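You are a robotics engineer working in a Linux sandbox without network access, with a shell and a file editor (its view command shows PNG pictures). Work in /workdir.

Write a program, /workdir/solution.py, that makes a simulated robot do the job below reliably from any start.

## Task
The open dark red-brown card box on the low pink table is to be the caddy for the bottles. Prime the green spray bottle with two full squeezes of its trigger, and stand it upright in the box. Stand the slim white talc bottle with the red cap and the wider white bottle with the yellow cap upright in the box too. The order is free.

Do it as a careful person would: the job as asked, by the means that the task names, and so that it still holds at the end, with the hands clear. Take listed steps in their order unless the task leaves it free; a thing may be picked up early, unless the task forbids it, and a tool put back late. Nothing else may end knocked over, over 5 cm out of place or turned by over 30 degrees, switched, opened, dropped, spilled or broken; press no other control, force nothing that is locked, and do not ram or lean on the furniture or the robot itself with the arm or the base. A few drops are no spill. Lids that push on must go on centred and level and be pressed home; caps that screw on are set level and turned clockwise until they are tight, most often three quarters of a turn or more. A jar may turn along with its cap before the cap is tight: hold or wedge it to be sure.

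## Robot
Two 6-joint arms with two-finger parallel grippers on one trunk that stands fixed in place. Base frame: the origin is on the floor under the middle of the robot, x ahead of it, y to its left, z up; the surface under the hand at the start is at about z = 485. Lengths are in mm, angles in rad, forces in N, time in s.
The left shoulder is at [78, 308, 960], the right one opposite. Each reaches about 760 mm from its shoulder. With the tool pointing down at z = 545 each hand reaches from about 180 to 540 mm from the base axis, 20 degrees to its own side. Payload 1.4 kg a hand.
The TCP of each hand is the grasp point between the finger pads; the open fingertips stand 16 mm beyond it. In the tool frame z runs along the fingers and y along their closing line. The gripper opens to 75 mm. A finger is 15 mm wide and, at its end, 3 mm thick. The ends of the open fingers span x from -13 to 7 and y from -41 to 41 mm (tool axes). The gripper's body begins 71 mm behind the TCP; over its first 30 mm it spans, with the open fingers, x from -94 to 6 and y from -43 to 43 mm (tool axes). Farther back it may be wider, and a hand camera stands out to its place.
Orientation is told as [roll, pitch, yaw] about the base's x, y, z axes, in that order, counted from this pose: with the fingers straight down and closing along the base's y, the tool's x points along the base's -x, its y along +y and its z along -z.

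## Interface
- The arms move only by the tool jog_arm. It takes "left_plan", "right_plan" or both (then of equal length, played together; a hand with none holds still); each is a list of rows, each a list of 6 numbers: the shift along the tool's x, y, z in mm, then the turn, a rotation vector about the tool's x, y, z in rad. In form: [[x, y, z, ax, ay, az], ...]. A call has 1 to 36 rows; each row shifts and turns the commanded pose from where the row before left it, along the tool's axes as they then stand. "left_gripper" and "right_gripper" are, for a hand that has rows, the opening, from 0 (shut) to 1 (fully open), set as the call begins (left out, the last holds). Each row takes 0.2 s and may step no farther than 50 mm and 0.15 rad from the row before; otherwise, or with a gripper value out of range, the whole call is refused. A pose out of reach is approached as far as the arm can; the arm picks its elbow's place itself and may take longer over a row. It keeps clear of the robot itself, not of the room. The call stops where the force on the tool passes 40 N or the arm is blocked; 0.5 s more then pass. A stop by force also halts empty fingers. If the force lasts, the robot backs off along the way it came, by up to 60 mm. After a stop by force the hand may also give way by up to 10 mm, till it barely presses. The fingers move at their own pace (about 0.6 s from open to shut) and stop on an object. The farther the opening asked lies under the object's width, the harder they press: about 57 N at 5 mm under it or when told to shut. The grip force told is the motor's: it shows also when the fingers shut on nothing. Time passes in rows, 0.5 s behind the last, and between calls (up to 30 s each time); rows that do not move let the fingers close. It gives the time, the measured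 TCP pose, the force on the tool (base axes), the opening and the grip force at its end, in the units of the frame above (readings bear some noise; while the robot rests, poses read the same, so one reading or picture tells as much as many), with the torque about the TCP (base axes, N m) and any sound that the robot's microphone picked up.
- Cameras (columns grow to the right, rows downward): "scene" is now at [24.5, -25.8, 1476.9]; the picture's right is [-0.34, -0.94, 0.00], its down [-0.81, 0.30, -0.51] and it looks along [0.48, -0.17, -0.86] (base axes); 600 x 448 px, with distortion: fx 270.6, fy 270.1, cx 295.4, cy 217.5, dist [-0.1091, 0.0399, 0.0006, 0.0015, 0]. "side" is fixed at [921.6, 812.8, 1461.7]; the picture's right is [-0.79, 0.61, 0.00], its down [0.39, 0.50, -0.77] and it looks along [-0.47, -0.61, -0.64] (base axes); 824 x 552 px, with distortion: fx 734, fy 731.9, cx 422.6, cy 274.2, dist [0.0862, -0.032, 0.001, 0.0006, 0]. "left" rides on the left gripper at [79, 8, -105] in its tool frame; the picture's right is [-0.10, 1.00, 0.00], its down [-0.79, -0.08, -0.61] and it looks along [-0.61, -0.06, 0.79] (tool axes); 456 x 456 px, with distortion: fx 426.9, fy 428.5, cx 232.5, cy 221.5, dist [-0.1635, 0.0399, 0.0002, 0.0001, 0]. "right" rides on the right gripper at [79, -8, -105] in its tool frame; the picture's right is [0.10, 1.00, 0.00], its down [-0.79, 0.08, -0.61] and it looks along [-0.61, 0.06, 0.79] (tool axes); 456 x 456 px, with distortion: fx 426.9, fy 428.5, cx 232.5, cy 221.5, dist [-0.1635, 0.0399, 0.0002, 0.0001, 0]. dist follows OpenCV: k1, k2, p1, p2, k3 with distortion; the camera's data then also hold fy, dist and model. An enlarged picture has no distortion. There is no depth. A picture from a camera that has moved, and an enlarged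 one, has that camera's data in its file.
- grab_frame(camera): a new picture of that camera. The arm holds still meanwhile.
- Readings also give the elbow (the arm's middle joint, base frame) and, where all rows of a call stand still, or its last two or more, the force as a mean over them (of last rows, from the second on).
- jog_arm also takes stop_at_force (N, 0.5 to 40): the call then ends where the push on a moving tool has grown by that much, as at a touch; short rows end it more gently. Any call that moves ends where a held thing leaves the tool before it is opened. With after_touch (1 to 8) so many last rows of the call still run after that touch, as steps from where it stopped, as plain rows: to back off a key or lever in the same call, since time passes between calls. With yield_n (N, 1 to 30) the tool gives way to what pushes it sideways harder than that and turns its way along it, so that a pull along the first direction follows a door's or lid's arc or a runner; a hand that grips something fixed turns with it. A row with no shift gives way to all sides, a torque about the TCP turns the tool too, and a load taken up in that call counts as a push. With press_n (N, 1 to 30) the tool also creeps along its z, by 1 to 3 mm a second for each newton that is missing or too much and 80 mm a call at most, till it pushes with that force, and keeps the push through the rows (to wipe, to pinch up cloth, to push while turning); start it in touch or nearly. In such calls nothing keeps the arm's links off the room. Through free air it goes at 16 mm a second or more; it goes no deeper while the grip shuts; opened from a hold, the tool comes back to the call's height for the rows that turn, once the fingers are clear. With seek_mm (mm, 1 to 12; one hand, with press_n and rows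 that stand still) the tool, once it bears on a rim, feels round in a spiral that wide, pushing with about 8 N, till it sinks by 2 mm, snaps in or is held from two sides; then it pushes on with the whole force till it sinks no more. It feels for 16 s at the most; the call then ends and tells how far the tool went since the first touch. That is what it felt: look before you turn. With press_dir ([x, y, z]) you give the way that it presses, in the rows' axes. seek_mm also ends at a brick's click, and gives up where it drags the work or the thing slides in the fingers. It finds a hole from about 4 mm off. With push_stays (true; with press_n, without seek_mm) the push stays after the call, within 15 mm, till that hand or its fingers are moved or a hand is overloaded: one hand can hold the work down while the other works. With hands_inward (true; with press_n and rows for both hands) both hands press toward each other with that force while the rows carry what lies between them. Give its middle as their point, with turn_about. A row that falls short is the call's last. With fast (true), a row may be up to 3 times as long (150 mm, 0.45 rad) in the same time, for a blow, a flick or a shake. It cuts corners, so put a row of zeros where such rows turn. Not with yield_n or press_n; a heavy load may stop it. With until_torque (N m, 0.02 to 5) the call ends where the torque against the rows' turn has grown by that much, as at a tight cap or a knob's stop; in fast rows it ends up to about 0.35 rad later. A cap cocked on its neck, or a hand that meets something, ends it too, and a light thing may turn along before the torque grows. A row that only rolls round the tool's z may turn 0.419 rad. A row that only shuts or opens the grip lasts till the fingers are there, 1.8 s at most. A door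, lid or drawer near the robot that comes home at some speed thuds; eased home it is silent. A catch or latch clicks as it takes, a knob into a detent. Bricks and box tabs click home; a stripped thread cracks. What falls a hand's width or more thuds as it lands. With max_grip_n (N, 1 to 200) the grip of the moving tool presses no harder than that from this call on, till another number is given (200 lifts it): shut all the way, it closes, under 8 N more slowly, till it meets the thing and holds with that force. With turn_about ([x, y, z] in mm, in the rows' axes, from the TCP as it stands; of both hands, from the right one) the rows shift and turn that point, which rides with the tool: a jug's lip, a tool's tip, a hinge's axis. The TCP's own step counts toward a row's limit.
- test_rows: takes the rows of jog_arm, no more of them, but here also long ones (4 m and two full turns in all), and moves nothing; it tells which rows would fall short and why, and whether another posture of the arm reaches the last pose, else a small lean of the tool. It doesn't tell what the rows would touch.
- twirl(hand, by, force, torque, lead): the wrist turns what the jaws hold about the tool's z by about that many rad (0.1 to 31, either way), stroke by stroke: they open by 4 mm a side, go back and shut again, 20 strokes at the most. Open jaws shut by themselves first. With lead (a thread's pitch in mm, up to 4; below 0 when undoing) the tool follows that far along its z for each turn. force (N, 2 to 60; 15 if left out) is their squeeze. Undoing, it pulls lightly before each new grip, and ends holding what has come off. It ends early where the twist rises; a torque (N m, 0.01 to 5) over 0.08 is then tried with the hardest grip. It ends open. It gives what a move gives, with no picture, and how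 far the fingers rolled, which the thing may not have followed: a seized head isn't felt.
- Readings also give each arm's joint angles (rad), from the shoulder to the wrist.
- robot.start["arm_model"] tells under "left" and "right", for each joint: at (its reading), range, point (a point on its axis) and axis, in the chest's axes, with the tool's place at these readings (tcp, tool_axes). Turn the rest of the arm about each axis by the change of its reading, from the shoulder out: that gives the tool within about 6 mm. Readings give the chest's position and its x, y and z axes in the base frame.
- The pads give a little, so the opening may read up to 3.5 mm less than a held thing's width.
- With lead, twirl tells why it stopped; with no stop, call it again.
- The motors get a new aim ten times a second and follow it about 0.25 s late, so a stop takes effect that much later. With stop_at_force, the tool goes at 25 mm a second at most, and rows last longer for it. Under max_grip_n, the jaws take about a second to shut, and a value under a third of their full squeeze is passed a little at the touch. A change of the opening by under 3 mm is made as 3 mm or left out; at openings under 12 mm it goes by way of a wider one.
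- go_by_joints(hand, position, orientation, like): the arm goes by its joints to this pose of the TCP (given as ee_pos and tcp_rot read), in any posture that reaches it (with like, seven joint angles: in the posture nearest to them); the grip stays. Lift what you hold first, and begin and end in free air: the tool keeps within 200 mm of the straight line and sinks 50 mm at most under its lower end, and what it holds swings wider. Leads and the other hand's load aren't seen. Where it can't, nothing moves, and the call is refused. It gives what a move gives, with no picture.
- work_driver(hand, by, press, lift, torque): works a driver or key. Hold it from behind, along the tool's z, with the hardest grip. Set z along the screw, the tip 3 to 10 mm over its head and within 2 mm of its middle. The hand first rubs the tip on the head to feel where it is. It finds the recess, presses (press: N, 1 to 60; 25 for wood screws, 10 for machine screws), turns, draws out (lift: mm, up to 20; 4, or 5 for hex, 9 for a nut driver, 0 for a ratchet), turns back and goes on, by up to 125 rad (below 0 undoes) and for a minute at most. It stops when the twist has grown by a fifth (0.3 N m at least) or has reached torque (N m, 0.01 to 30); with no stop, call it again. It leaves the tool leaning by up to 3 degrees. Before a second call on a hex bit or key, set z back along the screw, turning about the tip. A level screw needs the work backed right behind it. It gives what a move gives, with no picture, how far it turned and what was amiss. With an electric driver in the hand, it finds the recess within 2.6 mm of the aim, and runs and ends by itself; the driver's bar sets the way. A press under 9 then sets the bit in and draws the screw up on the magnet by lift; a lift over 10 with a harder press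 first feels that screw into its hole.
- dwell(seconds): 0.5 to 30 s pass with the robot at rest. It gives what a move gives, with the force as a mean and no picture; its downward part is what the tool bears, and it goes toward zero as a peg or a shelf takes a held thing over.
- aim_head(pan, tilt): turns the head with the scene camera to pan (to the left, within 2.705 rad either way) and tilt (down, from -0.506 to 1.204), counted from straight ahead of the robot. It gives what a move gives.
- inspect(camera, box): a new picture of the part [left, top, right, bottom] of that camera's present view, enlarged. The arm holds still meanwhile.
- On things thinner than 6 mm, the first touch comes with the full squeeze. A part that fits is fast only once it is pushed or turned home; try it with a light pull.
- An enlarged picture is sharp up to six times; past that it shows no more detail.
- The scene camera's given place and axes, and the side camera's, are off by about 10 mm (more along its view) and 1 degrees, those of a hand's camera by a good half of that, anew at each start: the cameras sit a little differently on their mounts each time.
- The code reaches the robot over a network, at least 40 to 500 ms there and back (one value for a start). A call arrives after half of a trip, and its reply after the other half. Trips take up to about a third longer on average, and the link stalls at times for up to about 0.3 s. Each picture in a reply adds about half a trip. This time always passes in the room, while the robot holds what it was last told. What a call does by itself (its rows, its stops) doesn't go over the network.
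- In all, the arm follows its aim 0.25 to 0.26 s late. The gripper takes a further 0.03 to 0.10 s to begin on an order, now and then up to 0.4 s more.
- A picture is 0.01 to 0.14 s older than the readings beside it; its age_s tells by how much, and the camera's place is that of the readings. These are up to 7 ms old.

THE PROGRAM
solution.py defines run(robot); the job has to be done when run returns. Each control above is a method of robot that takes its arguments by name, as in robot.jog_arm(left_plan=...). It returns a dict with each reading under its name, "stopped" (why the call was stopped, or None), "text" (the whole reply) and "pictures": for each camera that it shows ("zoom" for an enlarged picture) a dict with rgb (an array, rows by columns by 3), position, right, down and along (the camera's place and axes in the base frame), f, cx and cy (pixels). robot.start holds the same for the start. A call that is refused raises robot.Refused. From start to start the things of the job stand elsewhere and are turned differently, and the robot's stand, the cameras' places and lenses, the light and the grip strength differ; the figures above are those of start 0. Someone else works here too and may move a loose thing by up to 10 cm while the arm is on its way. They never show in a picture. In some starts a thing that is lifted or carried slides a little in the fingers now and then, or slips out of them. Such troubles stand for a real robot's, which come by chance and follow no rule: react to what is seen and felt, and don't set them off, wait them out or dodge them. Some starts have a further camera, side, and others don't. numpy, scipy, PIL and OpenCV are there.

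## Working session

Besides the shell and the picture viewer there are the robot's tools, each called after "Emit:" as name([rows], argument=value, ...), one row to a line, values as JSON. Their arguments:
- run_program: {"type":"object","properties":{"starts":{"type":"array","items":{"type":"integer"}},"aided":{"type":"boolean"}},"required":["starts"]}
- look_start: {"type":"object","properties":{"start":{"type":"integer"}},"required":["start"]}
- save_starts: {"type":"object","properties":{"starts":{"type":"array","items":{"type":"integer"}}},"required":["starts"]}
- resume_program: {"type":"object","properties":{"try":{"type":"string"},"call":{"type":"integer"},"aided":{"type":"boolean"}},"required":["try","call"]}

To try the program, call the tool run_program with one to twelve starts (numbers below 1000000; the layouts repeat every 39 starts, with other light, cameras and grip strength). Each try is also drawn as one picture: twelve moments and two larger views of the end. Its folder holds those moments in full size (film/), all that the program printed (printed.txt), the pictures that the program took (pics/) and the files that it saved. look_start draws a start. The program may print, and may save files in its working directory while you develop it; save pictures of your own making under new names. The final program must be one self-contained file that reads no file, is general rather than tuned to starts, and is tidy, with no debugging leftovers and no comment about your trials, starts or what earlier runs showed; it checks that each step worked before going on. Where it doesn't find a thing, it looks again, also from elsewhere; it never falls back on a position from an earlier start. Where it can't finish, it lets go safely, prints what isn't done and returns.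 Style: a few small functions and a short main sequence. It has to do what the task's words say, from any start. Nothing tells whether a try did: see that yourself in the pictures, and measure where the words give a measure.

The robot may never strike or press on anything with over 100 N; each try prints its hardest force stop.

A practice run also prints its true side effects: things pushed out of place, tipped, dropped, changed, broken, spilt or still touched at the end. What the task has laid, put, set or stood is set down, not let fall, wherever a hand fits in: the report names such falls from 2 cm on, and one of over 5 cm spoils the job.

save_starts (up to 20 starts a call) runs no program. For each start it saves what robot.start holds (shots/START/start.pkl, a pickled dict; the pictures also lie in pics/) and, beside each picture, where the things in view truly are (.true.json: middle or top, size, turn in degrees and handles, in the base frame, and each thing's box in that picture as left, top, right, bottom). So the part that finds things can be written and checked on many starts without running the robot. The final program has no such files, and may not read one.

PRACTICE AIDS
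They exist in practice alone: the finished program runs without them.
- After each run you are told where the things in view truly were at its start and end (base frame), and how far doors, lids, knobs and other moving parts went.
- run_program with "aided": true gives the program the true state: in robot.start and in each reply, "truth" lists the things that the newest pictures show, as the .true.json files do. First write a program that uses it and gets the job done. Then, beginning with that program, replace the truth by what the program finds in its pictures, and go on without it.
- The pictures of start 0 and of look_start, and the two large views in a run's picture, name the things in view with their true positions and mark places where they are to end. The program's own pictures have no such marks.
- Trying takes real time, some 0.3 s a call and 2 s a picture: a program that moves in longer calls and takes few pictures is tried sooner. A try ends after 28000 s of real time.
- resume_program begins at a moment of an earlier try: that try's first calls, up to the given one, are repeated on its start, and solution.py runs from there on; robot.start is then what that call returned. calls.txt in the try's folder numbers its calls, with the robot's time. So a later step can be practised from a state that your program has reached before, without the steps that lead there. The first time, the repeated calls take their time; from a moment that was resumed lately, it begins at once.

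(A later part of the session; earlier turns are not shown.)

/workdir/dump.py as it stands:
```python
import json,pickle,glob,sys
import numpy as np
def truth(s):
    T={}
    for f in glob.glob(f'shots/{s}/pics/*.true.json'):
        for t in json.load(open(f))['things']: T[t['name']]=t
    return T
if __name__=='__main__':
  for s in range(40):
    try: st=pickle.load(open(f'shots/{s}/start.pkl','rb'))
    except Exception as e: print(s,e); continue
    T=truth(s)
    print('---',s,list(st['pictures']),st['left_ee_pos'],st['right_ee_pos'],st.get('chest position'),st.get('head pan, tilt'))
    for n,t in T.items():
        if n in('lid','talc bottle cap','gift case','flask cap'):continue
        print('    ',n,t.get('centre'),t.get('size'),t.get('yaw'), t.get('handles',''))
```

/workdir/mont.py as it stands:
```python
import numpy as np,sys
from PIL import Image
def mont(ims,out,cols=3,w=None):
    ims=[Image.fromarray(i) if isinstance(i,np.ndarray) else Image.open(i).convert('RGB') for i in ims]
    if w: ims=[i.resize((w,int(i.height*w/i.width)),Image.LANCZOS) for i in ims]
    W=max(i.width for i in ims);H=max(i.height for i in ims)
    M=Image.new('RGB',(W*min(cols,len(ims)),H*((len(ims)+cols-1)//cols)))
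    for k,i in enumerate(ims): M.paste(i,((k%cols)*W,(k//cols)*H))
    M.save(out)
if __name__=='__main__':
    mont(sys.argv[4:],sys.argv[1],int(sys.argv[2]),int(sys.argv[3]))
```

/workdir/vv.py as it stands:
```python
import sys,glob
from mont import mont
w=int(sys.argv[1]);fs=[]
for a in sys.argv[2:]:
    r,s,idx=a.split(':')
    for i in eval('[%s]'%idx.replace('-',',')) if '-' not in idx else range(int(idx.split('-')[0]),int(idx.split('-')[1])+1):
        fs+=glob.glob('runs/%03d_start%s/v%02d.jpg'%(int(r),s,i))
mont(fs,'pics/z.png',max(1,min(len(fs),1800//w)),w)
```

```bash
cd /workdir; grep -h ABS runs/032_*/log.txt | awk '{ $1="";$2="";$3=""; print}' | sort | cut -c1-90; for s in 140 153; do echo == $s; grep -B9 -A4 STOPPED runs/032_start$s/log.txt | cut -c1-200; done
```

```text
   spray l t50 h1 z210 main [ 4.7 -6.7] alt [ 5.5 -5.1]
   spray l t60 h-15 z209 main [ 2.1 -2.3] alt [-1.6 -0.7]
   spray r t33 h4 z218 main [19.2 3.7] alt [13.4 5. ]
   spray r t40 h-41 z215 main [17.7 -6.4] alt [22.3 0.2]
   spray r t42 h21 z211 main [8.2 0.7] alt [ 5.6 -3.7]
   spray r t49 h-39 z209 main [14. -7.3] alt [ 5. -2.1]
   spray r t49 h-51 z219 main [ 4.4 -4.3] alt [ 3.3 -2.9]
   spray r t50 h-35 z210 main [ 1.2 -1.2] alt [-2.9 -2.1]
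   spray r t50 h-7 z211 main [-0.4 4.5] alt [0.3 3.5]
   spray r t68 h-36 z208 main [9.3 9.1] alt [1. 6.2]
   spray r t69 h-41 z206 main [ 4.2 -0.3] alt [-3. 6.8]
   spray r t69 h-41 z210 main [6.5 2.4] alt [1.5 0.1]
   spray r t70 h-47 z205 main [ 0.5 -8.3] alt [-10.4 -1.2]
   talc l t40 h-30 z102 main [1.6 1.3] alt [3.4 1.5]
   talc l t40 h3 z89 main [ 4.6 -3. ] alt [ 5.5 -4.8]
   talc l t40 h7 z88 main [ 3.7 -1.6] alt [ 6.9 -2.3]
   talc r t-37 h120 z90 main [-4.3 2.9] alt [-0.9 1.9]
   talc r t16 h-63 z90 main [-0.6 -0. ] alt [3.3 4. ]
   talc r t30 h-46 z88 main [ 5.2 -1.3] alt [5.9 4. ]
   talc r t30 h-47 z89 main [ 5. -5.6] alt [10.1 -4.2]
   talc r t30 h-67 z87 main [-2.6 -1.9] alt [-2. 3.2]
   talc r t31 h-26 z88 main [ 1.1 -2.3] alt [ 1.1 -4. ]
   talc r t40 h-18 z88 main [15.9 3.1] alt [9.7 6.8]
   talc r t40 h-52 z88 main [ 5.8 -4.7] alt [ 6.5 -7.4]
   talc r t50 h-34 z88 main [ 7.1 -3.9] alt [ 4.2 -4. ]
   wide l t30 h2 z81 main [2. 1.1] alt [-2. -0.7]
   wide l t60 h1 z77 main [-1. -4.6] alt [-4.7 -1.1]
   wide r t15 h-13 z104 main [-0.1 -1.3] alt [2.1 2.9]
   wide r t30 h-16 z80 main [-4.3 -1.1] alt [ 0.5 -4.7]
   wide r t30 h-38 z80 main [-0.2 -1.5] alt [0.6 1.4]
   wide r t40 h-56 z129 main [ 2.2 -3.1] alt [ 2.2 -3. ]
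   wide r t40 h-8 z80 main [2.7 0.1] alt [0.2 0.3]
   wide r t41 h-54 z81 main [3.9 3.8] alt [2.2 4.1]
   wide r t50 h-22 z127 main [-0.2 5.6] alt [-0.7 4.4]
   wide r t50 h-22 z80 main [2.8 1.2] alt [2.8 1.1]
   wide r t50 h-58 z77 main [-0.1 0.7] alt [-0.6 0.2]
   wide r t58 h-22 z125 main [11. 4.5] alt [12.3 7.6]
== 140
 221   361  sight 50 r box  q 0.75 m 0.6 s 0.4 [-7.1  0.5 -0.7] [ 0.1  0.9 -0.8] E [ 0.1 -0.6 -0.3 -0.2 -1.7  0.1] [14.8 -3.2 -2.6] err [24.2 -9.3] yaw -0
 221   361   way r None r t-0 h7 z325 [414. -28.] room [59, 53, 84] lean 0 0.1s
 223   365  sight 51 r spray  q 0.52 m 0.8 s 0.7 [ 2.6  1.1 -1. ] [ 0.1 -0.8 -1.5] E [ 0.2 -0.6 -0.3  0.2 -1.4 -0.4] [16.1 -4.6 -1.6] err [20.6 -1.2] yaw -0
 223   365   way r None r t15 h-47 z290 [370.  17.] room [82, 77, 40] lean 0 0.1s
 227   370  sight 52 r spray  q 0.40 m 1.6 s 1.4 [ 1.1 -0.2  5.3] [ 0.1 -0.1  1.5] E [ 0.1 -0.6 -0.2  0.4 -1.3  0. ] [16.3 -2.6 -5.2] err [20.5 -1.5] yaw 0
 231   374  sight 53 r spray  q 0.47 m 1.7 s 0.9 [-0.6 -1.3  3.8] [ 0.5 -0.6 -0.6] E [ 0.2 -0.3 -0.3  0.5 -1.3 -0.1] [17.9 -1.  -6.4] err [20.1 -2.1] yaw 0
 233   377  at [-1.6  0.4 -0.8]
 236   379  grip 23.8 57.1 trig -0.0
 239   384   way r spray r t15 h26 z289 [ 570. -306.] room [72, 56, 18] lean 2 0.1s
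 241   388 STOPPED stopped in row 6 (right hand): the held thing left the tool; the commanded pose is now the [('left', [312.7, 434.9, 922.5], 74.8), ('right', [495.1, -61.5, 912.0], 0.0)] ['heard: th
 242   390 TEXT ['heard: thud, thud']
 242   390 TROUBLE the right arm was stopped: stopped in row 6 (right hand): the held thing left the tool; the commanded pose is now the measured one
 244   392  grip 0.0 41.3 trig -0.0
 247   398   way r None r t-0 h24 z435 [ 330. -420.] room [126, 84, 84] lean 0 0.1s
== 153
 115   237 map 25 |box [601.   6.] err [ -6.1 -14.3] yaw -1 |flask [ 304. -355.] err [ -3.5 -30.1] |spray [264.  42.] err [-12.7 -11.5] yaw 2 |posy [ 465. -240.] err [ -9.9 -14.5] |wide [593. -42.] er
 115   237 STEP 2s shift spray r t15 h45 z209 askew 0
 115   237   way r None r t-0 h69 z325 [295. -13.] room [99, 61, 61] lean 0 0.1s
 117   246  sight 26 r spray  q 0.55 m 3.9 s 0.8 [ 0.3  0.3 -8. ] [ 0.2 -0.  -3. ] E [ 0.3 -0.1 -0.5 -2.  -0.1 -2.3] [-18.7 -20.6   1.1] err [-13.  -11.6] yaw -0
 117   246   way r None r t15 h53 z290 [282. -45.] room [62, 49, 49] lean 0 0.1s
 119   249  sight 27 r spray  q 0.47 m 0.9 s 1.4 [ 3.7  1.8 -0.2] [-0.1 -0.5  1.5] E [ 0.2 -0.1 -0.4 -1.9  0.1 -1.8] [-20.5 -21.2   1.5] err [-12.3 -11.3] yaw 1
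 122   253  sight 28 r spray  q 0.55 m 1.4 s 1.0 [-2.7  1.3 -0.4] [-0.5 -0.2 -2. ] E [ 0.3 -0.2 -0.4 -2.   0.3 -2.3] [-18.  -23.    1.6] err [-13.1 -10.8] yaw -1
 123   256  at [-1.1 -0.2 -0.3]
 126   259  grip 23.8 56.9 trig -0.0
 128   263 STOPPED stopped in row 7 (right hand): the held thing left the tool; the commanded pose is now the [('left', [340.5, 428.5, 925.2], 74.9), ('right', [284.4, 59.1, 748.2], 0.0)] []
 129   265 TROUBLE the right arm was stopped: stopped in row 7 (right hand): the held thing left the tool; the commanded pose is now the measured one
 131   268  grip 0.0 42.1 trig -0.0
 134   273   way r None r t-0 h24 z435 [ 330. -420.] room [50, 50, 97] lean 0 0.1s
 137   280   way r None r t20 h-21 z255 [416. -44.] room [95, 66, 62] lean 0 0.1s
```

```bash
cd /workdir; ls runs/032_start140/film; sed -n '/^ *24[0-9] /,$p' runs/032_start140/log.txt | cut -c1-220 | head -24; grep -E "^(23[6-9]|24[0-5]) " runs/032_start140/lead.txt; sed -n 236,246p runs/032_start140/calls.txt | cut -c1-250
```

```text
00_0s.png
01_23s.png
02_50s.png
03_87s.png
04_110s.png
05_143s.png
06_175s.png
07_218s.png
08_272s.png
09_344s.png
10_409s.png
11_478s.png
 241   388 STOPPED stopped in row 6 (right hand): the held thing left the tool; the commanded pose is now the [('left', [312.7, 434.9, 922.5], 74.8), ('right', [495.1, -61.5, 912.0], 0.0)] ['heard: thud']
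 242   390 TEXT ['heard: thud, thud']
 242   390 TROUBLE the right arm was stopped: stopped in row 6 (right hand): the held thing left the tool; the commanded pose is now the measured one
 244   392  grip 0.0 41.3 trig -0.0
 247   398   way r None r t-0 h24 z435 [ 330. -420.] room [126, 84, 84] lean 0 0.1s
 250   403   way r None r t-20 h103 z226 [ 550. -280.] room [82, 73, 66] lean 0 0.1s
 253   411  sight 57 r box  q 0.76 m 0.3 s 0.3 [-3.8  5.7 -4.2] [0.  0.1 0.2] E [ 0.  -0.6 -0.5  0.8 -1.4 -0.2] [20.2 -5.6 -4.8] err [23.9 -9.1] yaw -0
 253   411 pin 57 spray False
 253   411   way r None r t-30 h-25 z395 [ 273. -200.] room [64, 61, 70] lean 0 0.2s
 256   418 pin 57 spray False
 256   418   way r None r t-30 h0 z395 [ 243. -300.] room [69, 40, 40] lean 0 0.1s
 258   420 pin 57 spray False
 258   420   way r None r t10 h96 z360 [345. -65.] room [40, 40, 73] lean 0 0.1s
 260   427 pin 57 spray False
 260   427   way r None r t-0 h-104 z382 [ 380. -218.] room [74, 71, 71] lean 0 0.0s
 265   443 pin 57 spray False
 265   443   way r None r t-0 h24 z435 [ 330. -420.] room [77, 73, 82] lean 0 0.0s
 266   448   way l None l t-20 h27 z400 [301. 250.] room [56, 56, 64] lean 0 0.1s
 268   450 pin 57 spray False
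 268   450   way l None l t-0 h-24 z435 [330. 420.] room [63, 58, 58] lean 0 0.1s
 269   453   way r None r t-20 h110 z350 [496. -96.] room [80, 78, 96] lean 0 0.0s
 271   460 pin 57 spray False
 271   460   way r None r t-0 h24 z435 [ 330. -420.] room [94, 78, 82] lean 0 0.0s
 272   469   way l None l t10 h67 z360 [445. 145.] room [60, 60, 70] lean 0 0.1s
238 r 14 q [0.69, 1.0, 1.2, 0.76, -0.15, 0.7] lead [1, -43, -45, 14, 0, 1] miss [ 5.8 -2.8  7.3]
239 r 14 q [0.69, 0.99, 1.16, 0.79, -0.15, 0.7] lead [1, -46, -34, 4, -1, -2] miss [-1.1  0.8 -1.2]
240 r 40 q [0.69, 0.9, 0.88, 1.18, -0.15, 0.69] lead [2, -29, -70, 21, -1, 0] miss [ 2.4 -2.5  3. ]
245 r 14 q [0.49, 0.96, 0.52, 1.4, -0.07, 0.38] lead [-2, -21, -50, 0, 3, -2] miss [ 1.3 -0.5  3.5]
236 379.4 s grab_frame
237 380.6 s jog_arm
238 383.1 s jog_arm
239 384.1 s jog_arm
240 386.0 s jog_arm
241 388.0 s jog_arm
242 390.1 s dwell
243 392.0 s jog_arm
244 392.1 s grab_frame
245 393.5 s jog_arm
246 395.9 s jog_arm
```

View /workdir/runs/032_start140/film.png

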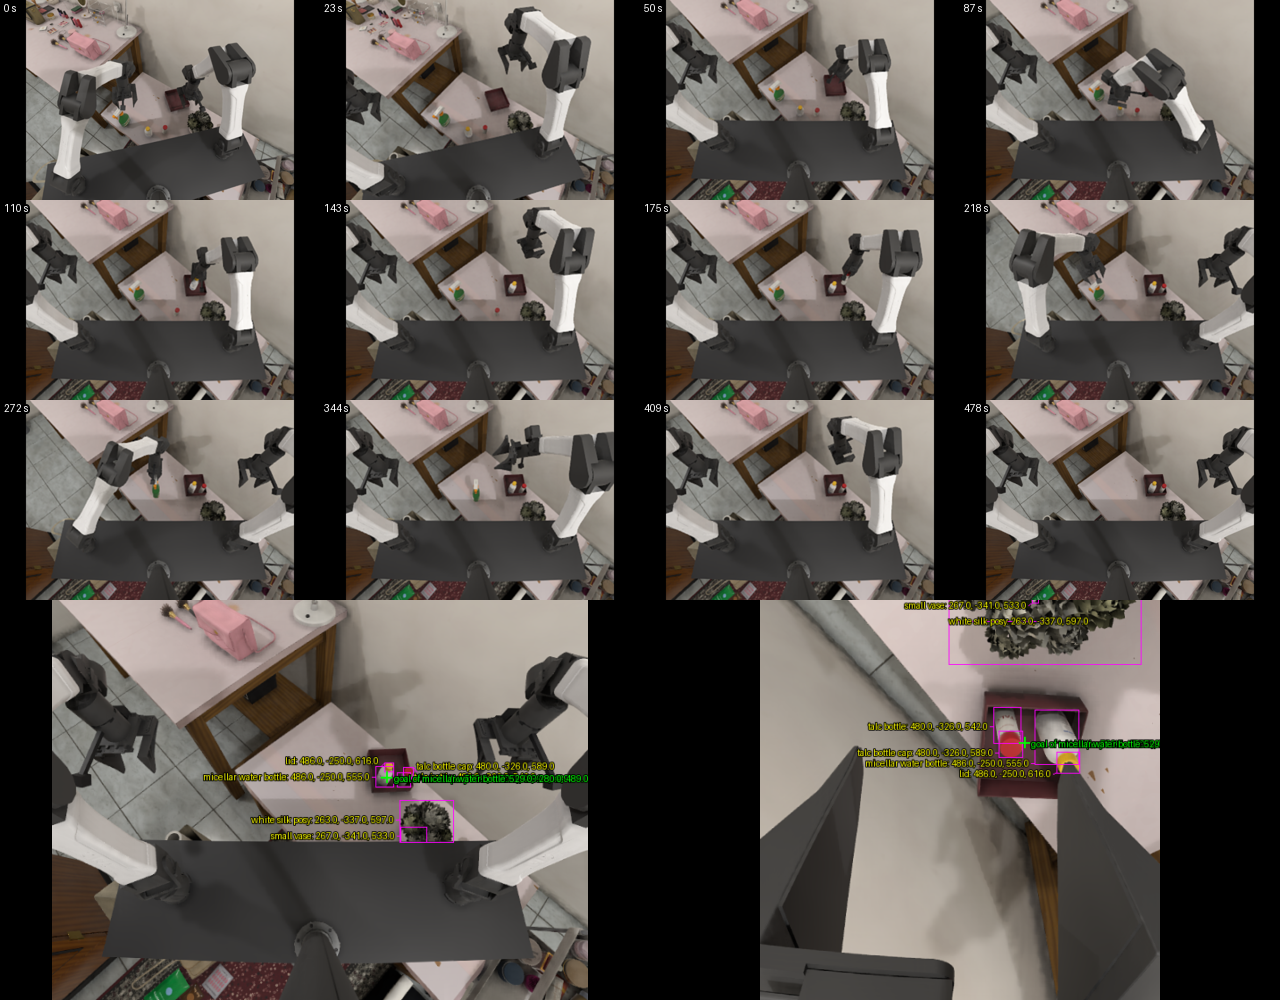

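```bash
cd /workdir; for f in runs/0*/log.txt; do awk -v f=$f '/STEP/{st=$5" "$6" "$7" "$8" "$9} / grip /{g=$2} /STOPPED.*left the tool/{print f, st, "after", $2-g, "s", $5,$6,$7}' $f; done; ls runs | cut -d_ -f1 | uniq -c | tr '\n' ' '; echo; for f in runs/0{14,15,16,17,18,19,20,23,31,32}*/log.txt; do awk -v f=$f '/STEP/{st=$5" "$6" "$8;n=0} / hold /{s=$0; sub(/^[^[]*\[/,"",s); sub(/\].*/,"",s); split(s,a," "); d=sqrt(a[1]^2+a[3]^2); if(d>6.5&&$7>0.44) print f, st, d, $7}' $f; done 2>/dev/null
```

```text
runs/013_start1/log.txt prime spray r t78 h40 after 67 s in row 4
runs/013_start1/log.txt prime spray l t78 h-39 after 62 s in row 4
runs/013_start22/log.txt prime spray r t78 h-58 after 94 s in row 4
runs/013_start22/log.txt prime spray r t78 h-60 after 165 s in row 3
runs/013_start22/log.txt prime spray l t78 h-50 after 25 s in row 4
runs/013_start22/log.txt prime spray l t78 h-37 after 100 s in row 3
runs/013_start22/log.txt prime spray r t78 h-58 after 99 s in row 4
runs/013_start22/log.txt prime spray r t78 h-57 after 179 s in row 3
runs/013_start6/log.txt prime spray r t78 h-55 after 55 s in row 4
runs/013_start6/log.txt prime spray r t78 h-53 after 24 s in row 4
runs/013_start6/log.txt prime spray r t-75 h118 after 76 s in row 4
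runs/013_start7/log.txt prime spray l t78 h49 after 64 s in row 4
runs/013_start7/log.txt prime spray l t78 h35 after 118 s in row 3
runs/013_start7/log.txt prime spray l t78 h-49 after 22 s in row 4
runs/013_start7/log.txt prime spray l t78 h-40 after 94 s in row 4
runs/016_start10/log.txt stow spray l t67 h56 after 44 s in row 11
runs/016_start28/log.txt stow spray l t67 h51 after 30 s in row 6
runs/019_start28/log.txt stow spray l t60 h-19 after 5 s in row 7
runs/019_start28/log.txt stow spray l t50 h11 after 5 s in row 8
runs/020_start105/log.txt shift spray r t40 h48 after 4 s in row 7
runs/031_start120/log.txt shift spray l t15 h42 after 3 s in row 6
runs/031_start120/log.txt shift spray r t40 h-16 after 4 s in row 7
runs/032_start140/log.txt stow spray r t15 h-39 after 9 s in row 6
runs/032_start153/log.txt shift spray r t15 h45 after 4 s in row 7
      1 003       1 004       1 005       2 006       8 007       1 008       1 009       2 010       6 011       1 012       6 013       6 014       1 015       6 016       1 017       1 018       5 019       8 020       8 023       1 024       1 025       1 026       1 027       1 028       1 029       1 030      12 031      12 032 
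runs/014_start20/log.txt stow talc t65 7.21803 0.46
runs/014_start9/log.txt stow talc t-15 7.81025 0.59
runs/016_start10/log.txt stow talc t40 14.2144 0.51
runs/016_start17/log.txt stow spray t67 8.2807 0.58
runs/016_start31/log.txt stow wide t30 17.7634 0.60
runs/016_start31/log.txt shift spray t67 7.86448 0.61
runs/016_start37/log.txt stow wide t40 7.18401 0.54
runs/019_start10/log.txt stow spray t40 11.9436 0.59
runs/019_start28/log.txt stow talc t60 9.44934 0.48
runs/019_start28/log.txt stow spray t-3 11.4425 0.50
runs/019_start28/log.txt stow spray t60 8.94707 0.49
runs/019_start28/log.txt stow spray t70 9.10824 0.61
runs/019_start7/log.txt shift spray t30 7.5505 0.65
runs/023_start145/log.txt shift spray t15 7.28629 0.58
runs/031_start111/log.txt stow spray t-15 10.5 0.48
runs/031_start115/log.txt stow spray t70 10.9385 0.69
runs/032_start140/log.txt stow wide t15 27.2547 0.59
runs/032_start147/log.txt stow spray t40 8.83233 0.48
runs/032_start147/log.txt stow spray t40 12.8378 0.53
runs/032_start153/log.txt shift spray t-15 8.54751 0.61
runs/032_start163/log.txt stow spray t50 8.9202 0.69
```

```bash
cd /workdir; for s in 147 155 154; do echo == $s; awk '/STEP/{st=$5" "$6} st=="stow spray" && /STEP|hold|lower|sight|lean [z?]|ABS|TROUBLE/{print}' runs/032_start$s/log.txt | sed -E 's/ +/ /g' | cut -d' ' -f4- | cut -c1-175 | head -34; done
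```

```text
== 147
STEP 1s stow spray r t30 h-28 z208 askew 0
sight 51 r box q 0.84 m 1.8 s 0.8 [ 3.8 0.4 -7.8] [ 0.3 0.6 -0.3] E [-0.9 -0.8 -1.2 6.2 0.7 1. ] [39.1 -6.6 -7. ] err [ 32.8 -11.5] yaw -1
sight 52 r spray q 0.59 m 2.6 s 1.0 [2.3 6.5 6.2] [ 1.3 -0.9 -1.6] E [-0.9 -0.5 -1. 6.7 0.4 0.4] [42.1 -7.8 -8.7] err [27.8 -6.3] yaw -1
sight 53 r spray q 0.50 m 1.5 s 1.6 [-3.5 -1.6 3.4] [-0.4 0.8 0.7] E [-0.9 -0.6 -1. 6.7 0.3 0.7] [ 43.6 -7.1 -13.1] err [27.2 -6.5] yaw -1
sight 54 r spray q 0.56 m 1.9 s 1.4 [-4.6 -1.8 2.4] [ 0.2 0.8 -0.8] E [-0.8 -0.6 -1.1 6.5 0.2 0.5] [ 45.4 -6.7 -15.4] err [26. -7.] yaw -1
hold 57 spray q 0.66 m 1.5 [-1.1 0.4 -5.1] [ 0.4 -3.1 0.2] gap 23.7
sight 58 r box UNSEEN q 0.00 m 0.0 s 11.0 [0. 0. 0.] [0. 0. 0.] E [-0.8 -0.6 -1.1 6.5 0.2 0.5] [ 45.4 -6.7 -15.4] err [ 32.8 -11.5] yaw -1
hold 59 spray q 0.61 m 0.1 [ 0.2 -0.1 -0.5] [0. 0. 0.1] gap 23.7
sight 60 r box q 0.69 m 3.5 s 1.2 [ 8.3 -0.2 -2.1] [-0.2 -0.7 0. ] E [-0.9 -0.4 -1.4 7.1 0.7 0.7] [ 43.5 -6.4 -11. ] err [ 34.1 -11.5] yaw -1
lower r t33 h4 z218 66/-3 53/-1 52/0 52/2 -> 51 xy [ 1.7 -0. ] gap 23.7
lean z 47 6 deg
ABS spray r t33 h4 z218 main [19.2 3.7] alt [13.4 5. ]
TROUBLE the spray bottle didn't come down where it should
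hold 63 spray q 0.64 m 0.7 [-2.9 -0.2 -4.8] [0.3 1.2 0.2] gap 23.7
lower r t34 h2 z219 67/-4 57/-4 45/-3 37/-2 26/-2 13/-1 10/-4 6/-2 5/-1 5/0 -> 4 xy [2.9 0.2] gap 23.7
lean z 2 6 deg
sight 65 r spray q 0.50 m 2.1 s 2.1 [24.2 11.2 3. ] [-0.1 0.1 -0.1] E [-0.9 -0.4 -1.1 7.2 0.8 0.7] [ 27.3 -14.3 -11.2] err [ 7.7 -17.4] yaw -0
sight 66 r spray q 0.47 m 5.7 s 1.6 [-29.5 -12.9 9.1] [ 0.8 -0.7 -1.1] E [-0.9 0.1 -0.7 6.8 0.5 0.7] [ 32.3 -11.2 -12.9] err [ 4.5 -19.3] yaw -1
STEP 1s stow spray r t40 h1 z207 askew 0
sight 69 r box q 0.67 m 4.3 s 1.4 [-15.7 -10. -7.6] [-0.4 0.1 0.5] E [-0.9 -0.2 -0.9 6.8 0.7 0.5] [44.6 -6.3 -8.3] err [ 30.8 -11.5] yaw -0
sight 70 r spray q 0.49 m 8.8 s 1.3 [12.2 2.6 18.5] [ 0.5 -1.7 0.8] E [-0.6 0.6 -0.4 7.2 0.6 1.3] [ 44.2 -3.7 -14.3] err [ 5.3 -19.2] yaw -1
sight 71 r spray q 0.52 m 6.6 s 1.8 [ 2.2 2.9 -15.7] [ 0.1 0.6 -0.2] E [-0.7 0.5 0.1 5.6 0.6 0.8] [37.9 -7.8 -3.6] err [ 6.4 -18.6] yaw -1
sight 72 r spray q 0.53 m 0.8 s 1.3 [ 2.5 3.7 -1. ] [ 0.2 -0.4 0.8] E [-0.8 0.5 0.1 5.8 0.5 1. ] [36.4 -9. -2.3] err [ 7. -17.9] yaw -0
hold 75 spray q 0.48 m 4.4 [-2.4 0.4 -8.5] [ 0.4 -4.6 -0.1] gap 23.7
sight 76 r box UNSEEN q 0.00 m 0.0 s 12.2 [0. 0. 0.] [0. 0. 0.] E [-0.8 0.5 0.1 5.8 0.5 1. ] [36.4 -9. -2.3] err [ 30.8 -11.5] yaw -0
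hold 77 spray q 0.57 m 3.8 [-0.7 0.4 -4.9] [0.4 1.3 0.4] gap 23.7
sight 78 r box q 0.73 m 4.8 s 1.9 [-10. -13.6 -9.5] [-0.8 1.7 -1. ] E [-0.5 0.4 -0.4 4.7 0. 0.7] [32.3 -7.7 -1.7] err [ 31.3 -12.4] yaw -1
lower r t40 h-41 z215 64/-5 63/-2 62/-1 -> 62 xy [1.9 1.6] gap 23.7
lean z 50 -0 deg
ABS spray r t40 h-41 z215 main [17.7 -6.4] alt [22.3 0.2]
TROUBLE the spray bottle didn't come down where it should
hold 81 spray q 0.53 m 3.1 [ -5.5 -0.4 -11.6] [ 0.1 -4.3 0.1] gap 23.7
lower r t40 h-32 z216 62/-3 52/-3 46/-2 33/-6 23/-1 18/-4 13/-4 12/-2 12/-2 -> 11 xy [0.6 1.2] gap 23.7
lean z 1 -0 deg
== 155
STEP 1s stow spray r t50 h-44 z206 askew 0
sight 38 r box q 0.66 m 1.5 s 0.8 [-5.8 -4.5 -5.8] [-0.6 0.2 -1.3] E [-0.9 -0.5 -0.8 1.9 2.7 2.3] [ 12.1 -11.3 -3.5] err [14.9 -4.3] yaw -1
sight 39 r spray q 0.55 m 2.2 s 1.2 [0.5 0.4 3. ] [-0.1 -0. -2.7] E [-0.8 -0.3 -0.7 1.8 2.8 1.6] [ 13.8 -13. -4.2] err [12.9 1.4] yaw -1
sight 40 r spray q 0.57 m 3.4 s 1.7 [-0.4 -4.8 8. ] [ 0.1 -0.4 2. ] E [-1.1 -0.1 -0.8 2. 3.3 1.9] [13.9 -7.3 -8. ] err [12.6 0.4] yaw 1
sight 41 r spray q 0.55 m 0.9 s 1.1 [0.6 0.2 0.8] [ 0.8 -1.1 -0.9] E [-1.1 -0.1 -0.8 2.3 3.6 1.6] [15.1 -6.6 -7.3] err [12.6 0.3] yaw -0
hold 44 spray q 0.46 m 2.2 [ 1. 0.6 -1.9] [ 0.3 0.2 -0.2] gap 23.8
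sight 45 r box UNSEEN q 0.00 m 0.0 s 10.0 [0. 0. 0.] [0. 0. 0.] E [-1.1 -0.1 -0.8 2.3 3.6 1.6] [15.1 -6.6 -7.3] err [14.9 -4.3] yaw -1
hold 46 spray q 0.23 m 0.8 [-1.6 -0.4 -0.2] [-0.2 3.6 0.4] gap 23.8
sight 47 r box q 0.67 m 1.1 s 1.7 [ 3.4 3.3 -4.4] [0.2 0.4 0.8] E [-1.1 -0. -0.8 2.4 3. 2. ] [11.8 -5. -5.5] err [15.8 -4.3] yaw -1
lower r t50 h-35 z210 63/-4 60/-1 52/-2 33/-4 24/-2 23/2 22/4 -> 22 xy [4.1 0.8] gap 23.5
lean z 6 7 deg
ABS spray r t50 h-35 z210 main [ 1.2 -1.2] alt [-2.9 -2.1]
sight 49 r spray q 0.61 m 10.3 s 2.6 [25.2 -6.3 -3.4] [ 1.1 1.8 -0. ] E [-1.3 -0.3 -0.2 1.7 2.8 1.6] [ 2.7 -0.8 -4.2] err [ 2.4 -1.2] yaw -1
== 154
STEP 1s stow spray r t70 h-10 z205 askew 0
sight 63 r box q 0.71 m 0.5 s 0.7 [-4.1 0.5 -3.4] [-0.2 0.5 0.3] E [-0.1 -0.2 -0.7 1.6 0.5 -1.9] [-1.2 1.8 -3.6] err [0.6 2. ] yaw 0
sight 64 r spray q 0.43 m 0.6 s 1.8 [-0.3 3. 0.2] [-0.8 0.3 0.2] E [-0.1 -0.2 -0.6 1.4 0.5 -1.8] [-1.7 -1.1 -4.4] err [1. 7.] yaw -1
sight 65 r spray q 0.58 m 1.3 s 1.8 [-6.6 -4.3 0.1] [ 0.2 -0.6 1.1] E [-0.3 -0.4 -0.7 1.9 0.4 -1.6] [ 2.7 3.6 -5. ] err [0.2 6.4] yaw -0
sight 66 r spray q 0.52 m 0.6 s 1.6 [0.3 2.7 1.8] [ 0.8 -0.5 -0.1] E [-0.3 -0.4 -0.6 2.1 0.4 -1.7] [ 3.2 3.4 -4.2] err [0.1 6.9] yaw -0
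hold 69 spray q 0.53 m 2.9 [ 5.5 -0.1 -0.9] [0.1 0.9 0.2] gap 23.8
sight 70 r box UNSEEN q 0.00 m 0.0 s 12.5 [0. 0. 0.] [0. 0. 0.] E [-0.3 -0.4 -0.6 2.1 0.4 -1.7] [ 3.2 3.4 -4.2] err [0.6 2. ] yaw 0
hold 71 spray q 0.74 m 0.6 [0.3 0.1 1.2] [-0.2 2.7 -0.1] gap 23.8
sight 72 r box q 0.48 m 4.7 s 3.0 [11.5 -1.7 -1.1] [ 0.7 -0.2 2.7] E [-0.4 -0.2 -0.4 2.6 0. -1.4] [-3.6 12.7 -2.6] err [1.8 0.7] yaw 2
lower r t70 h-47 z205 63/-2 53/-2 44/-1 44/0 31/-4 11/-2 10/-2 7/-3 5/-4 4/0 -> 3 xy [0.6 0.9] gap 23.8
lean z 4 -0 deg
ABS spray r t70 h-47 z205 main [ 0.5 -8.3] alt [-10.4 -1.2]
sight 74 r spray q 0.67 m 0.5 s 1.9 [-1.7 3.8 1.7] [-0.2 -0.7 -0.8] E [-0.5 -0.2 -0.5 2.8 0.2 -1.4] [-2.8 11.4 -2.9] err [-10. 11.1] yaw -2
```

```bash
cd /workdir; grep -B8 -A6 STOPPED runs/032_start173/log.txt | cut -c1-200; echo; grep -B5 -A6 "isn't where" runs/032_start147/log.txt | cut -c1-220;  for s in 140 148; do echo; grep -B5 -A7 "out of reach that" runs/032_start$s/log.txt | grep -v " way " | cut -c1-190; done
```

```text
 123   244   way l None l t20 h27 z294 [545.  54.] room [67, 67, 79] lean 0 0.1s
 126   253  sight 28 l spray  q 0.61 m 0.6 s 1.2 [ 2.4  0.2 -2.4] [-0.2 -0.  -0.8] E [ 0.6  0.2  0.1  3.   0.3 -0.3] [34.1 -4.7  0.5] err [31.5  1.8] yaw 0
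 126   253   way l None l t90 h48 z154 [562.  29.] room [81, 63, 38] lean 0 0.3s
 132   264  sight 29 l spray  q 0.49 m 4.6 s 1.6 [-9.  -1.3  4.1] [-2.3 -0.7  3.3] E [ 0.7  0.2  0.   3.8 -1.   0.9] [40.9  0.5 -1.4] err [30.5  1.6] yaw 2
 135   267  sight 30 l spray  q 0.38 m 0.3 s 1.6 [1.1 1.4 1.2] [-0.3  0.   0.5] E [ 0.6  0.3  0.1  3.8 -1.1  1. ] [40.6  0.1 -1.6] err [30.7  2. ] yaw 3
 138   272  at [ 0.2 -0.9  1.3]
 142   276  grip 52.7 26.5 trig 20.0
 145   280  sight 33 l spray  q 0.50 m 7.7 s 1.5 [ -4.8 -10.9   0.9] [ 0.1  1.  13.8] E [ 0.5  0.3  0.   3.6 -1.4  1. ] [41.3  3.3 -2.6] err [29.5  1. ] yaw 1
 148   286 STOPPED stopped in row 5 (left hand): the force on the tool passed its limit at 40 N (the readings [('left', [585.1, 2.4, 687.5], 74.5), ('right', [320.4, -412.9, 922.6], 74.5)] []
 149   288 TROUBLE the left arm was stopped: stopped in row 5 (left hand): the force on the tool passed its limit at 40 N (the readings are from after the stop); the commanded pose is now the measured
 150   291   way l None l t-0 h-24 z435 [330. 420.] room [37, 58, 58] lean 0 0.1s
 156   304   way l None l t30 h7 z218 [517. -38.] room [61, 61, 94] lean 0 0.1s
 159   313  sight 34 l box  q 0.85 m 0.1 s 1.0 [-5.4 -1.9 -4.7] [-0.   0.6 -0.2] E [ 0.6  0.2 -0.1  3.3 -0.9  1.1] [41.2  4.5 -2.1] err [35.  -1.6] yaw -0
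 159   313   way l None l t-0 h-24 z435 [330. 420.] room [93, 60, 60] lean 0 0.1s
 162   322   way r None r t30 h-0 z232 [557.  -9.] room [84, 72, 67] lean 0 0.1s

  25    58 STEP 60s stow talc r t40 h17 z83
  25    58   way r None r t10 h-18 z326 [ 470. -167.] room [90, 84, 84] lean 0 0.1s
  27    95  sight 4 r box  q 0.68 m 11.0 s 0.7 [ 1.8  9.6 13.7] [ 1.8 -1.3  3.4] E [-0.2  0.6  0.6 -2.4 -0.1  2.1] [-15.8 -21.9  -4.6] err [ 31.7 -10.5] yaw -2
  27    95   way r None r t-0 h8 z214 [290.  -7.] room [78, 71, 67] lean 0 0.3s
  30   101  sight 5 r talc UNSEEN q 0.66 m 56.1 s 1.1 [-38.5  19.6 -11.3] [ 4.4 -4.1  0.6] E [-0.2  0.6  0.6 -2.4 -0.1  2.1] [-15.8 -21.9  -4.6] err [26.1 -5. ]
  30   101 TROUBLE the talc bottle isn't where it was
  30   101   way r None r t-0 h24 z435 [ 330. -420.] room [67, 66, 99] lean 0 0.2s
  35   110   way r None r t10 h-36 z285 [ 503. -129.] room [99, 68, 61] lean 0 0.2s
  38   117  sight 6 r box  q 0.73 m 1.2 s 0.6 [-3.1  5.4 -2.7] [ 0.9 -0.9 -1.1] E [-0.2  0.4  0.5 -1.  -0.5  1.1] [ -5.5 -21.9  -2.7] err [ 31.6 -11.1] yaw -1
  38   117   way r None r t-0 h24 z194 [299.  -4.] room [67, 67, 56] lean 0 0.2s
  42   125  sight 7 r talc  q 0.72 m 17.2 s 0.9 [-34.9  16.1 -13.8] [ 2.3 -3.9 -2.3] E [-0.4 -0.1  0.5  1.5  0.6  1.2] [ 10.2 -22.5   6. ] err [-4.3  1.9]
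  42   125 pin 8 talc (array([279.,  33.]), 'err [-4.3  1.9]')

 125   211 map 25 |box [ 553. -289.] err [24.1 -9.3] yaw -0 |spray [455. 141.] err [20.6  3. ] yaw -1 |posy [ 283. -346.] err [20.3 -9.1] |wide [ 514. -260.] err [ 27.9 -10.4] |talc [ 506. -
 125   211 STEP 1s prime spray l t-75 h-112 z166 askew 0
 128   218  sight 26 l spray  q 0.58 m 4.5 s 0.6 [-19.8  -0.4  -4.6] [1.6 0.1 0.3] E [0.1 0.7 0.3 6.8 3.4 2.8] [ 44.3 -15.9   3.1] err [19.3  2.7] yaw -2
 128   218 TROUBLE the spray bottle is out of reach that way
 136   232  sight 27 l box  q 0.84 m 0.6 s 1.4 [ 2.3 -0.1  0.4] [ 0.8 -1.3  0.3] E [0.3 0.9 0.5 6.9 2.2 2.2] [ 50.1 -11.9   2. ] err [24.  -9.4] yaw 1
 141   238  sight 28 l spray  q 0.53 m 1.4 s 0.5 [ 0.2 -1.3 -4.4] [-1.2 -0.8 -0.1] E [0.3 0.7 0.3 7.8 2.5 2.4] [ 51.6 -13.5   4.3] err [18.7 -2.1] yaw 1
 141   238 pin 29 spray (array([453., 136.]), 'err [18.7 -2.1] yaw 1')
 141   238 map 30 |box [ 553. -289.] err [24.  -9.4] yaw 1 |spray [453. 136.] err [18.7 -2.1] yaw 1 |posy [ 283. -346.] err [19.9 -9.5] |wide [ 514. -260.] err [ 27.9 -10.5] |talc [ 506. -33

 170   377 STEP 1s stow spray r t70 h25 z205 askew -15
 173   385  sight 40 r box  q 0.69 m 4.9 s 1.4 [ 5.1 -4.3 -6.8] [ 0.  -0.6 -0. ] E [ 0.1 -0.8 -0.3  1.1 -0.9 -1.6] [-15.6   1.   -2.1] err [-9.  -1.5] yaw 0
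 175   390  sight 41 r spray  q 0.63 m 0.3 s 2.0 [ 1.1 -0.3  1.4] [-0.5  0.2 -0.4] E [ 0.2 -0.7 -0.3  1.  -0.8 -1.6] [-16.    0.2  -2.7] err [-6.6  4.3] yaw 2
 175   390 TROUBLE the spray bottle is out of reach that way
 183   406  sight 42 r box  q 0.72 m 1.0 s 1.4 [ 1.9 -1.1 -4. ] [ 0.1 -0.7  0.5] E [ 0.1 -1.1 -0.5  2.2 -0.4 -1.6] [-13.4   2.5   0.9] err [-10.  -1.] yaw 1
 190   422  sight 43 l spray  q 0.55 m 0.8 s 1.0 [ 4.6 -1.4 -3.7] [ 1.1  0.4 -0.3] E [ 0.2 -0.2 -0.4  1.5  1.4  0.1] [-8.7  0.9 -2.3] err [-3.9  2.8] yaw 1
 190   422 pin 44 spray (array([620., 109.]), 'err [-3.9  2.8] yaw 1')
```

```bash
cd /workdir; grep -E "^(13[0-9]|14[0-9]|15[01]) " runs/032_start173/lead.txt; grep -E "STEP|map" runs/032_start173/log.txt | cut -c1-150; python vv.py 400 032:173:30-33
```

```text
130 l 14 q [-0.81, 0.98, 1.84, -1.3, 1.13, 0.0] lead [-3, 10, 4, 4, 5, -4] miss [ 0.2  0.2 -0.2]
131 l 38 q [-0.82, 1.72, 1.27, -1.48, 1.14, 0.0] lead [-3, 10, -4, 3, 4, 4] miss [-3.1 -1.6 -1.4]
134 l 14 q [-0.73, 1.78, 1.09, -1.36, 1.1, -0.02] lead [3, 10, -4, 4, -5, -4] miss [-0.2  0.6  1. ]
136 l 14 q [-0.66, 1.86, 0.86, -1.23, 1.05, -0.01] lead [3, 10, -4, 4, -5, -4] miss [ 2.3  0.  -1.9]
137 l 14 q [-0.65, 1.86, 0.88, -1.22, 1.04, -0.02] lead [3, -8, 4, 4, -5, -4] miss [ 8.9  5.2 -1.9]
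138 l 14 q [-0.65, 1.85, 0.86, -1.2, 1.04, -0.01] lead [0, -10, -4, -4, -3, 1] miss [ 0.2 -0.9  1.3]
144 l 14 q [-0.84, 1.73, 1.22, -1.48, 1.23, -0.03] lead [-3, -10, 4, -4, 5, -4] miss [-3.4 -1.   1.3]
147 l 14 q [-0.79, 1.94, 0.53, -1.08, 1.38, 0.01] lead [3, 10, -4, 4, 5, 4] miss [-32.1 -15.3   3.3]
150 l 14 q [-0.9, 1.93, 0.66, -1.04, 1.49, -0.06] lead [-3, 8, 4, 4, 5, -4] miss [ 1.8 -1.5 -0.5]
151 l 37 q [-0.9, 0.9, 1.46, -0.87, 1.49, -0.03] lead [-3, -10, -4, 4, 5, -4] miss [-7.5  2.5 -2. ]
  24    56 map 3 |talc [464. -52.] err [25.7 -3.1] |wide [424.  16.] err [23.8 -2.2] |box [ 714. -154.] err [34.9 -3.1] yaw -0 |spray [668.  51.] err 
  24    56 STEP 50s stow wide r t60 h22 z123
  78   176 map 16 |talc [464. -51.] err [25.7 -2.5] |box [ 715. -153.] err [36.  -1.5] yaw -0 |spray [668.  51.] err [31.   1.8] yaw 1 |posy [ 445. -2
  78   176 STEP 5s stow talc r t40 h-2 z83
 123   244 map 27 |box [ 715. -153.] err [35.  -1.6] yaw -0 |spray [668.  51.] err [31.   1.8] yaw 1 |posy [ 445. -289.] err [26.  -9.6] |wide [ 730. 
 123   244 STEP 2s prime spray l t90 h41 z154 askew 0
 166   330 map 37 |box [ 715. -153.] err [35.  -1.6] yaw -0 |spray [653.  39.] err [18.5 -2. ] yaw -1 |posy [ 445. -289.] err [26.  -9.8] |wide [ 730.
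 166   330 STEP 2s prime spray r t78 h2 z152 askew 0
 188   367 map 43 |box [ 715. -153.] err [35.  -1.5] yaw -0 |spray [666.  44.] err [30.8  1.9] yaw -0 |posy [ 445. -289.] err [26.  -9.8] |wide [ 730.
 188   367 STEP 2s shift spray l t40 h-3 z207 askew 28
 229   429 map 52 |box [ 715. -153.] err [35.1 -1.9] yaw -0 |posy [ 445. -289.] err [26.2 -9.5] |wide [ 730. -204.] err [40.7 -6. ] |talc [ 675. -155.
 229   429 STEP 1s stow spray r t70 h-57 z205 askew 0
 282   521 map 65 |box [ 715. -153.] err [35.4 -1.6] yaw -0 |posy [ 445. -289.] err [26.1 -9.5] |wide [ 729. -204.] err [40.4 -6.1] |talc [ 675. -155.
 282   521 STEP 0s None
```

View /workdir/pics/z.png

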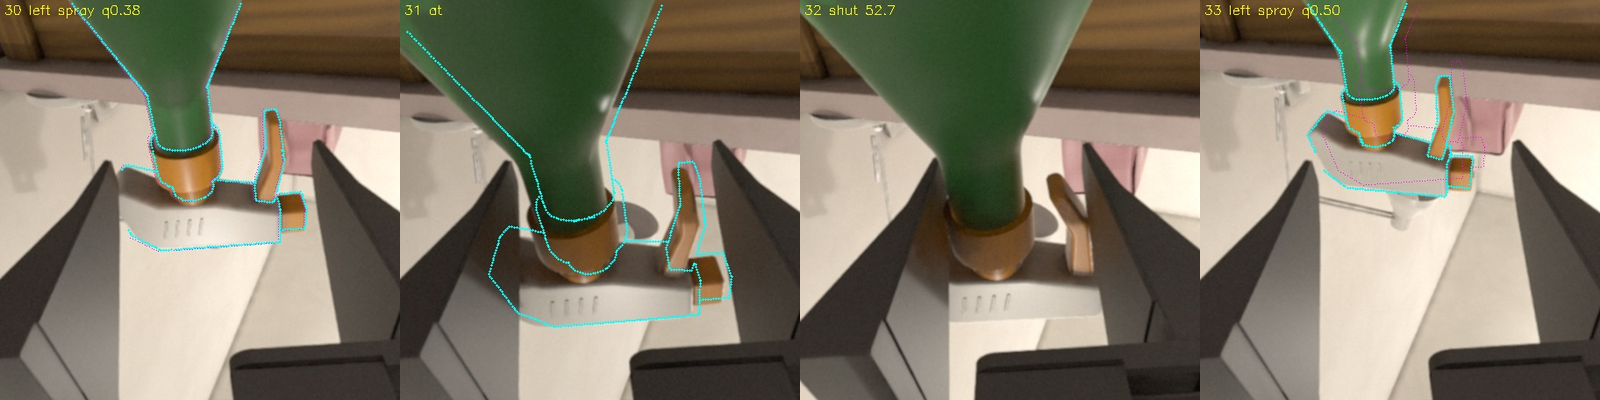

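```bash
cd /workdir; cat > t_moved.py <<'EOF'
import glob,re,numpy as np
for f in sorted(glob.glob('runs/0*/log.txt')):
    prev={};st=''
    for l in open(f):
        if ' STEP ' in l: st=l.split()[4:6]
        if ' map ' in l:
            cur={n:np.array([float(x),float(y)]) for n,x,y in re.findall(r'\|(\w+) \[ *(-?[\d.]+) +(-?[\d.]+)\]',l)}
            for n in cur:
                if n in prev and np.linalg.norm(cur[n]-prev[n])>28 and not(n in st and st[0]!='prime'): print(f[5:-8],l.split()[0],n,st,prev[n],cur[n])
            prev=cur
EOF
python t_moved.py | tail -32; grep -l "isn't where" runs/0{2,3}*/log.txt
```

```text
013_start22 362 talc ['shift', 'spray'] [615. -66.] [636. -47.]
013_start22 650 talc ['shift', 'spray'] [617. -70.] [637. -45.]
013_start4 87 talc ['stow', 'wide'] [210. -19.] [286. -56.]
013_start4 144 spray ['prime', 'spray'] [276. 422.] [258. 379.]
013_start4 440 posy ['stow', 'talc'] [420.  11.] [384.  10.]
013_start7 379 spray ['prime', 'spray'] [432. -59.] [399. -54.]
014_start12 206 posy ['shift', 'spray'] [ 459. -262.] [ 481. -283.]
016_start28 228 talc ['stow', 'spray'] [634. -29.] [669. -10.]
019_start28 199 talc ['prime', 'spray'] [641. -37.] [562.  28.]
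019_start28 276 talc ['stow', 'spray'] [643. -40.] [562.  28.]
019_start28 361 box ['stow', 'talc'] [657.  23.] [674.  61.]
019_start28 361 wide ['stow', 'talc'] [623.  52.] [641.  86.]
019_start28 450 wide ['stow', 'spray'] [641.  86.] [540.  61.]
020_start103 228 spray ['prime', 'spray'] [492. -37.] [464. -29.]
023_start109 239 talc ['prime', 'spray'] [ 581. -242.] [ 582. -270.]
032_start147 90 talc ['stow', 'wide'] [279.  33.] [309.  26.]
runs/032_start147/log.txt
```

```bash
cd /workdir; cat > t_moved2.py <<'EOF'
import glob,re,numpy as np
from dump import truth
N={'talc':'talc bottle','wide':'micellar water bottle','box':'keepsake box','spray':'water spray bottle','flask':'vacuum flask','posy':'white silk posy'}
for f in sorted(glob.glob('runs/0[123]*/log.txt')):
    s=int(re.search(r'start(\d+)',f)[1]);T=truth(s%39)
    for l in open(f):
        if ' map ' in l:
            cur={n:np.array([float(x),float(y)])-T[N[n]]['centre'][:2] for n,x,y in re.findall(r'\|(\w+) \[ *(-?[\d.]+) +(-?[\d.]+)\]',l) if N[n] in T}
            m=np.median(list(cur.values()),0)
            for n in cur:
                if np.linalg.norm(cur[n]-m)>25: print(f[5:-8],n,cur[n]-m)
            break
EOF
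python t_moved2.py
```

```text
013_start7 flask [-26.    5.5]
020_start106 flask [-31.5  -4.5]
```

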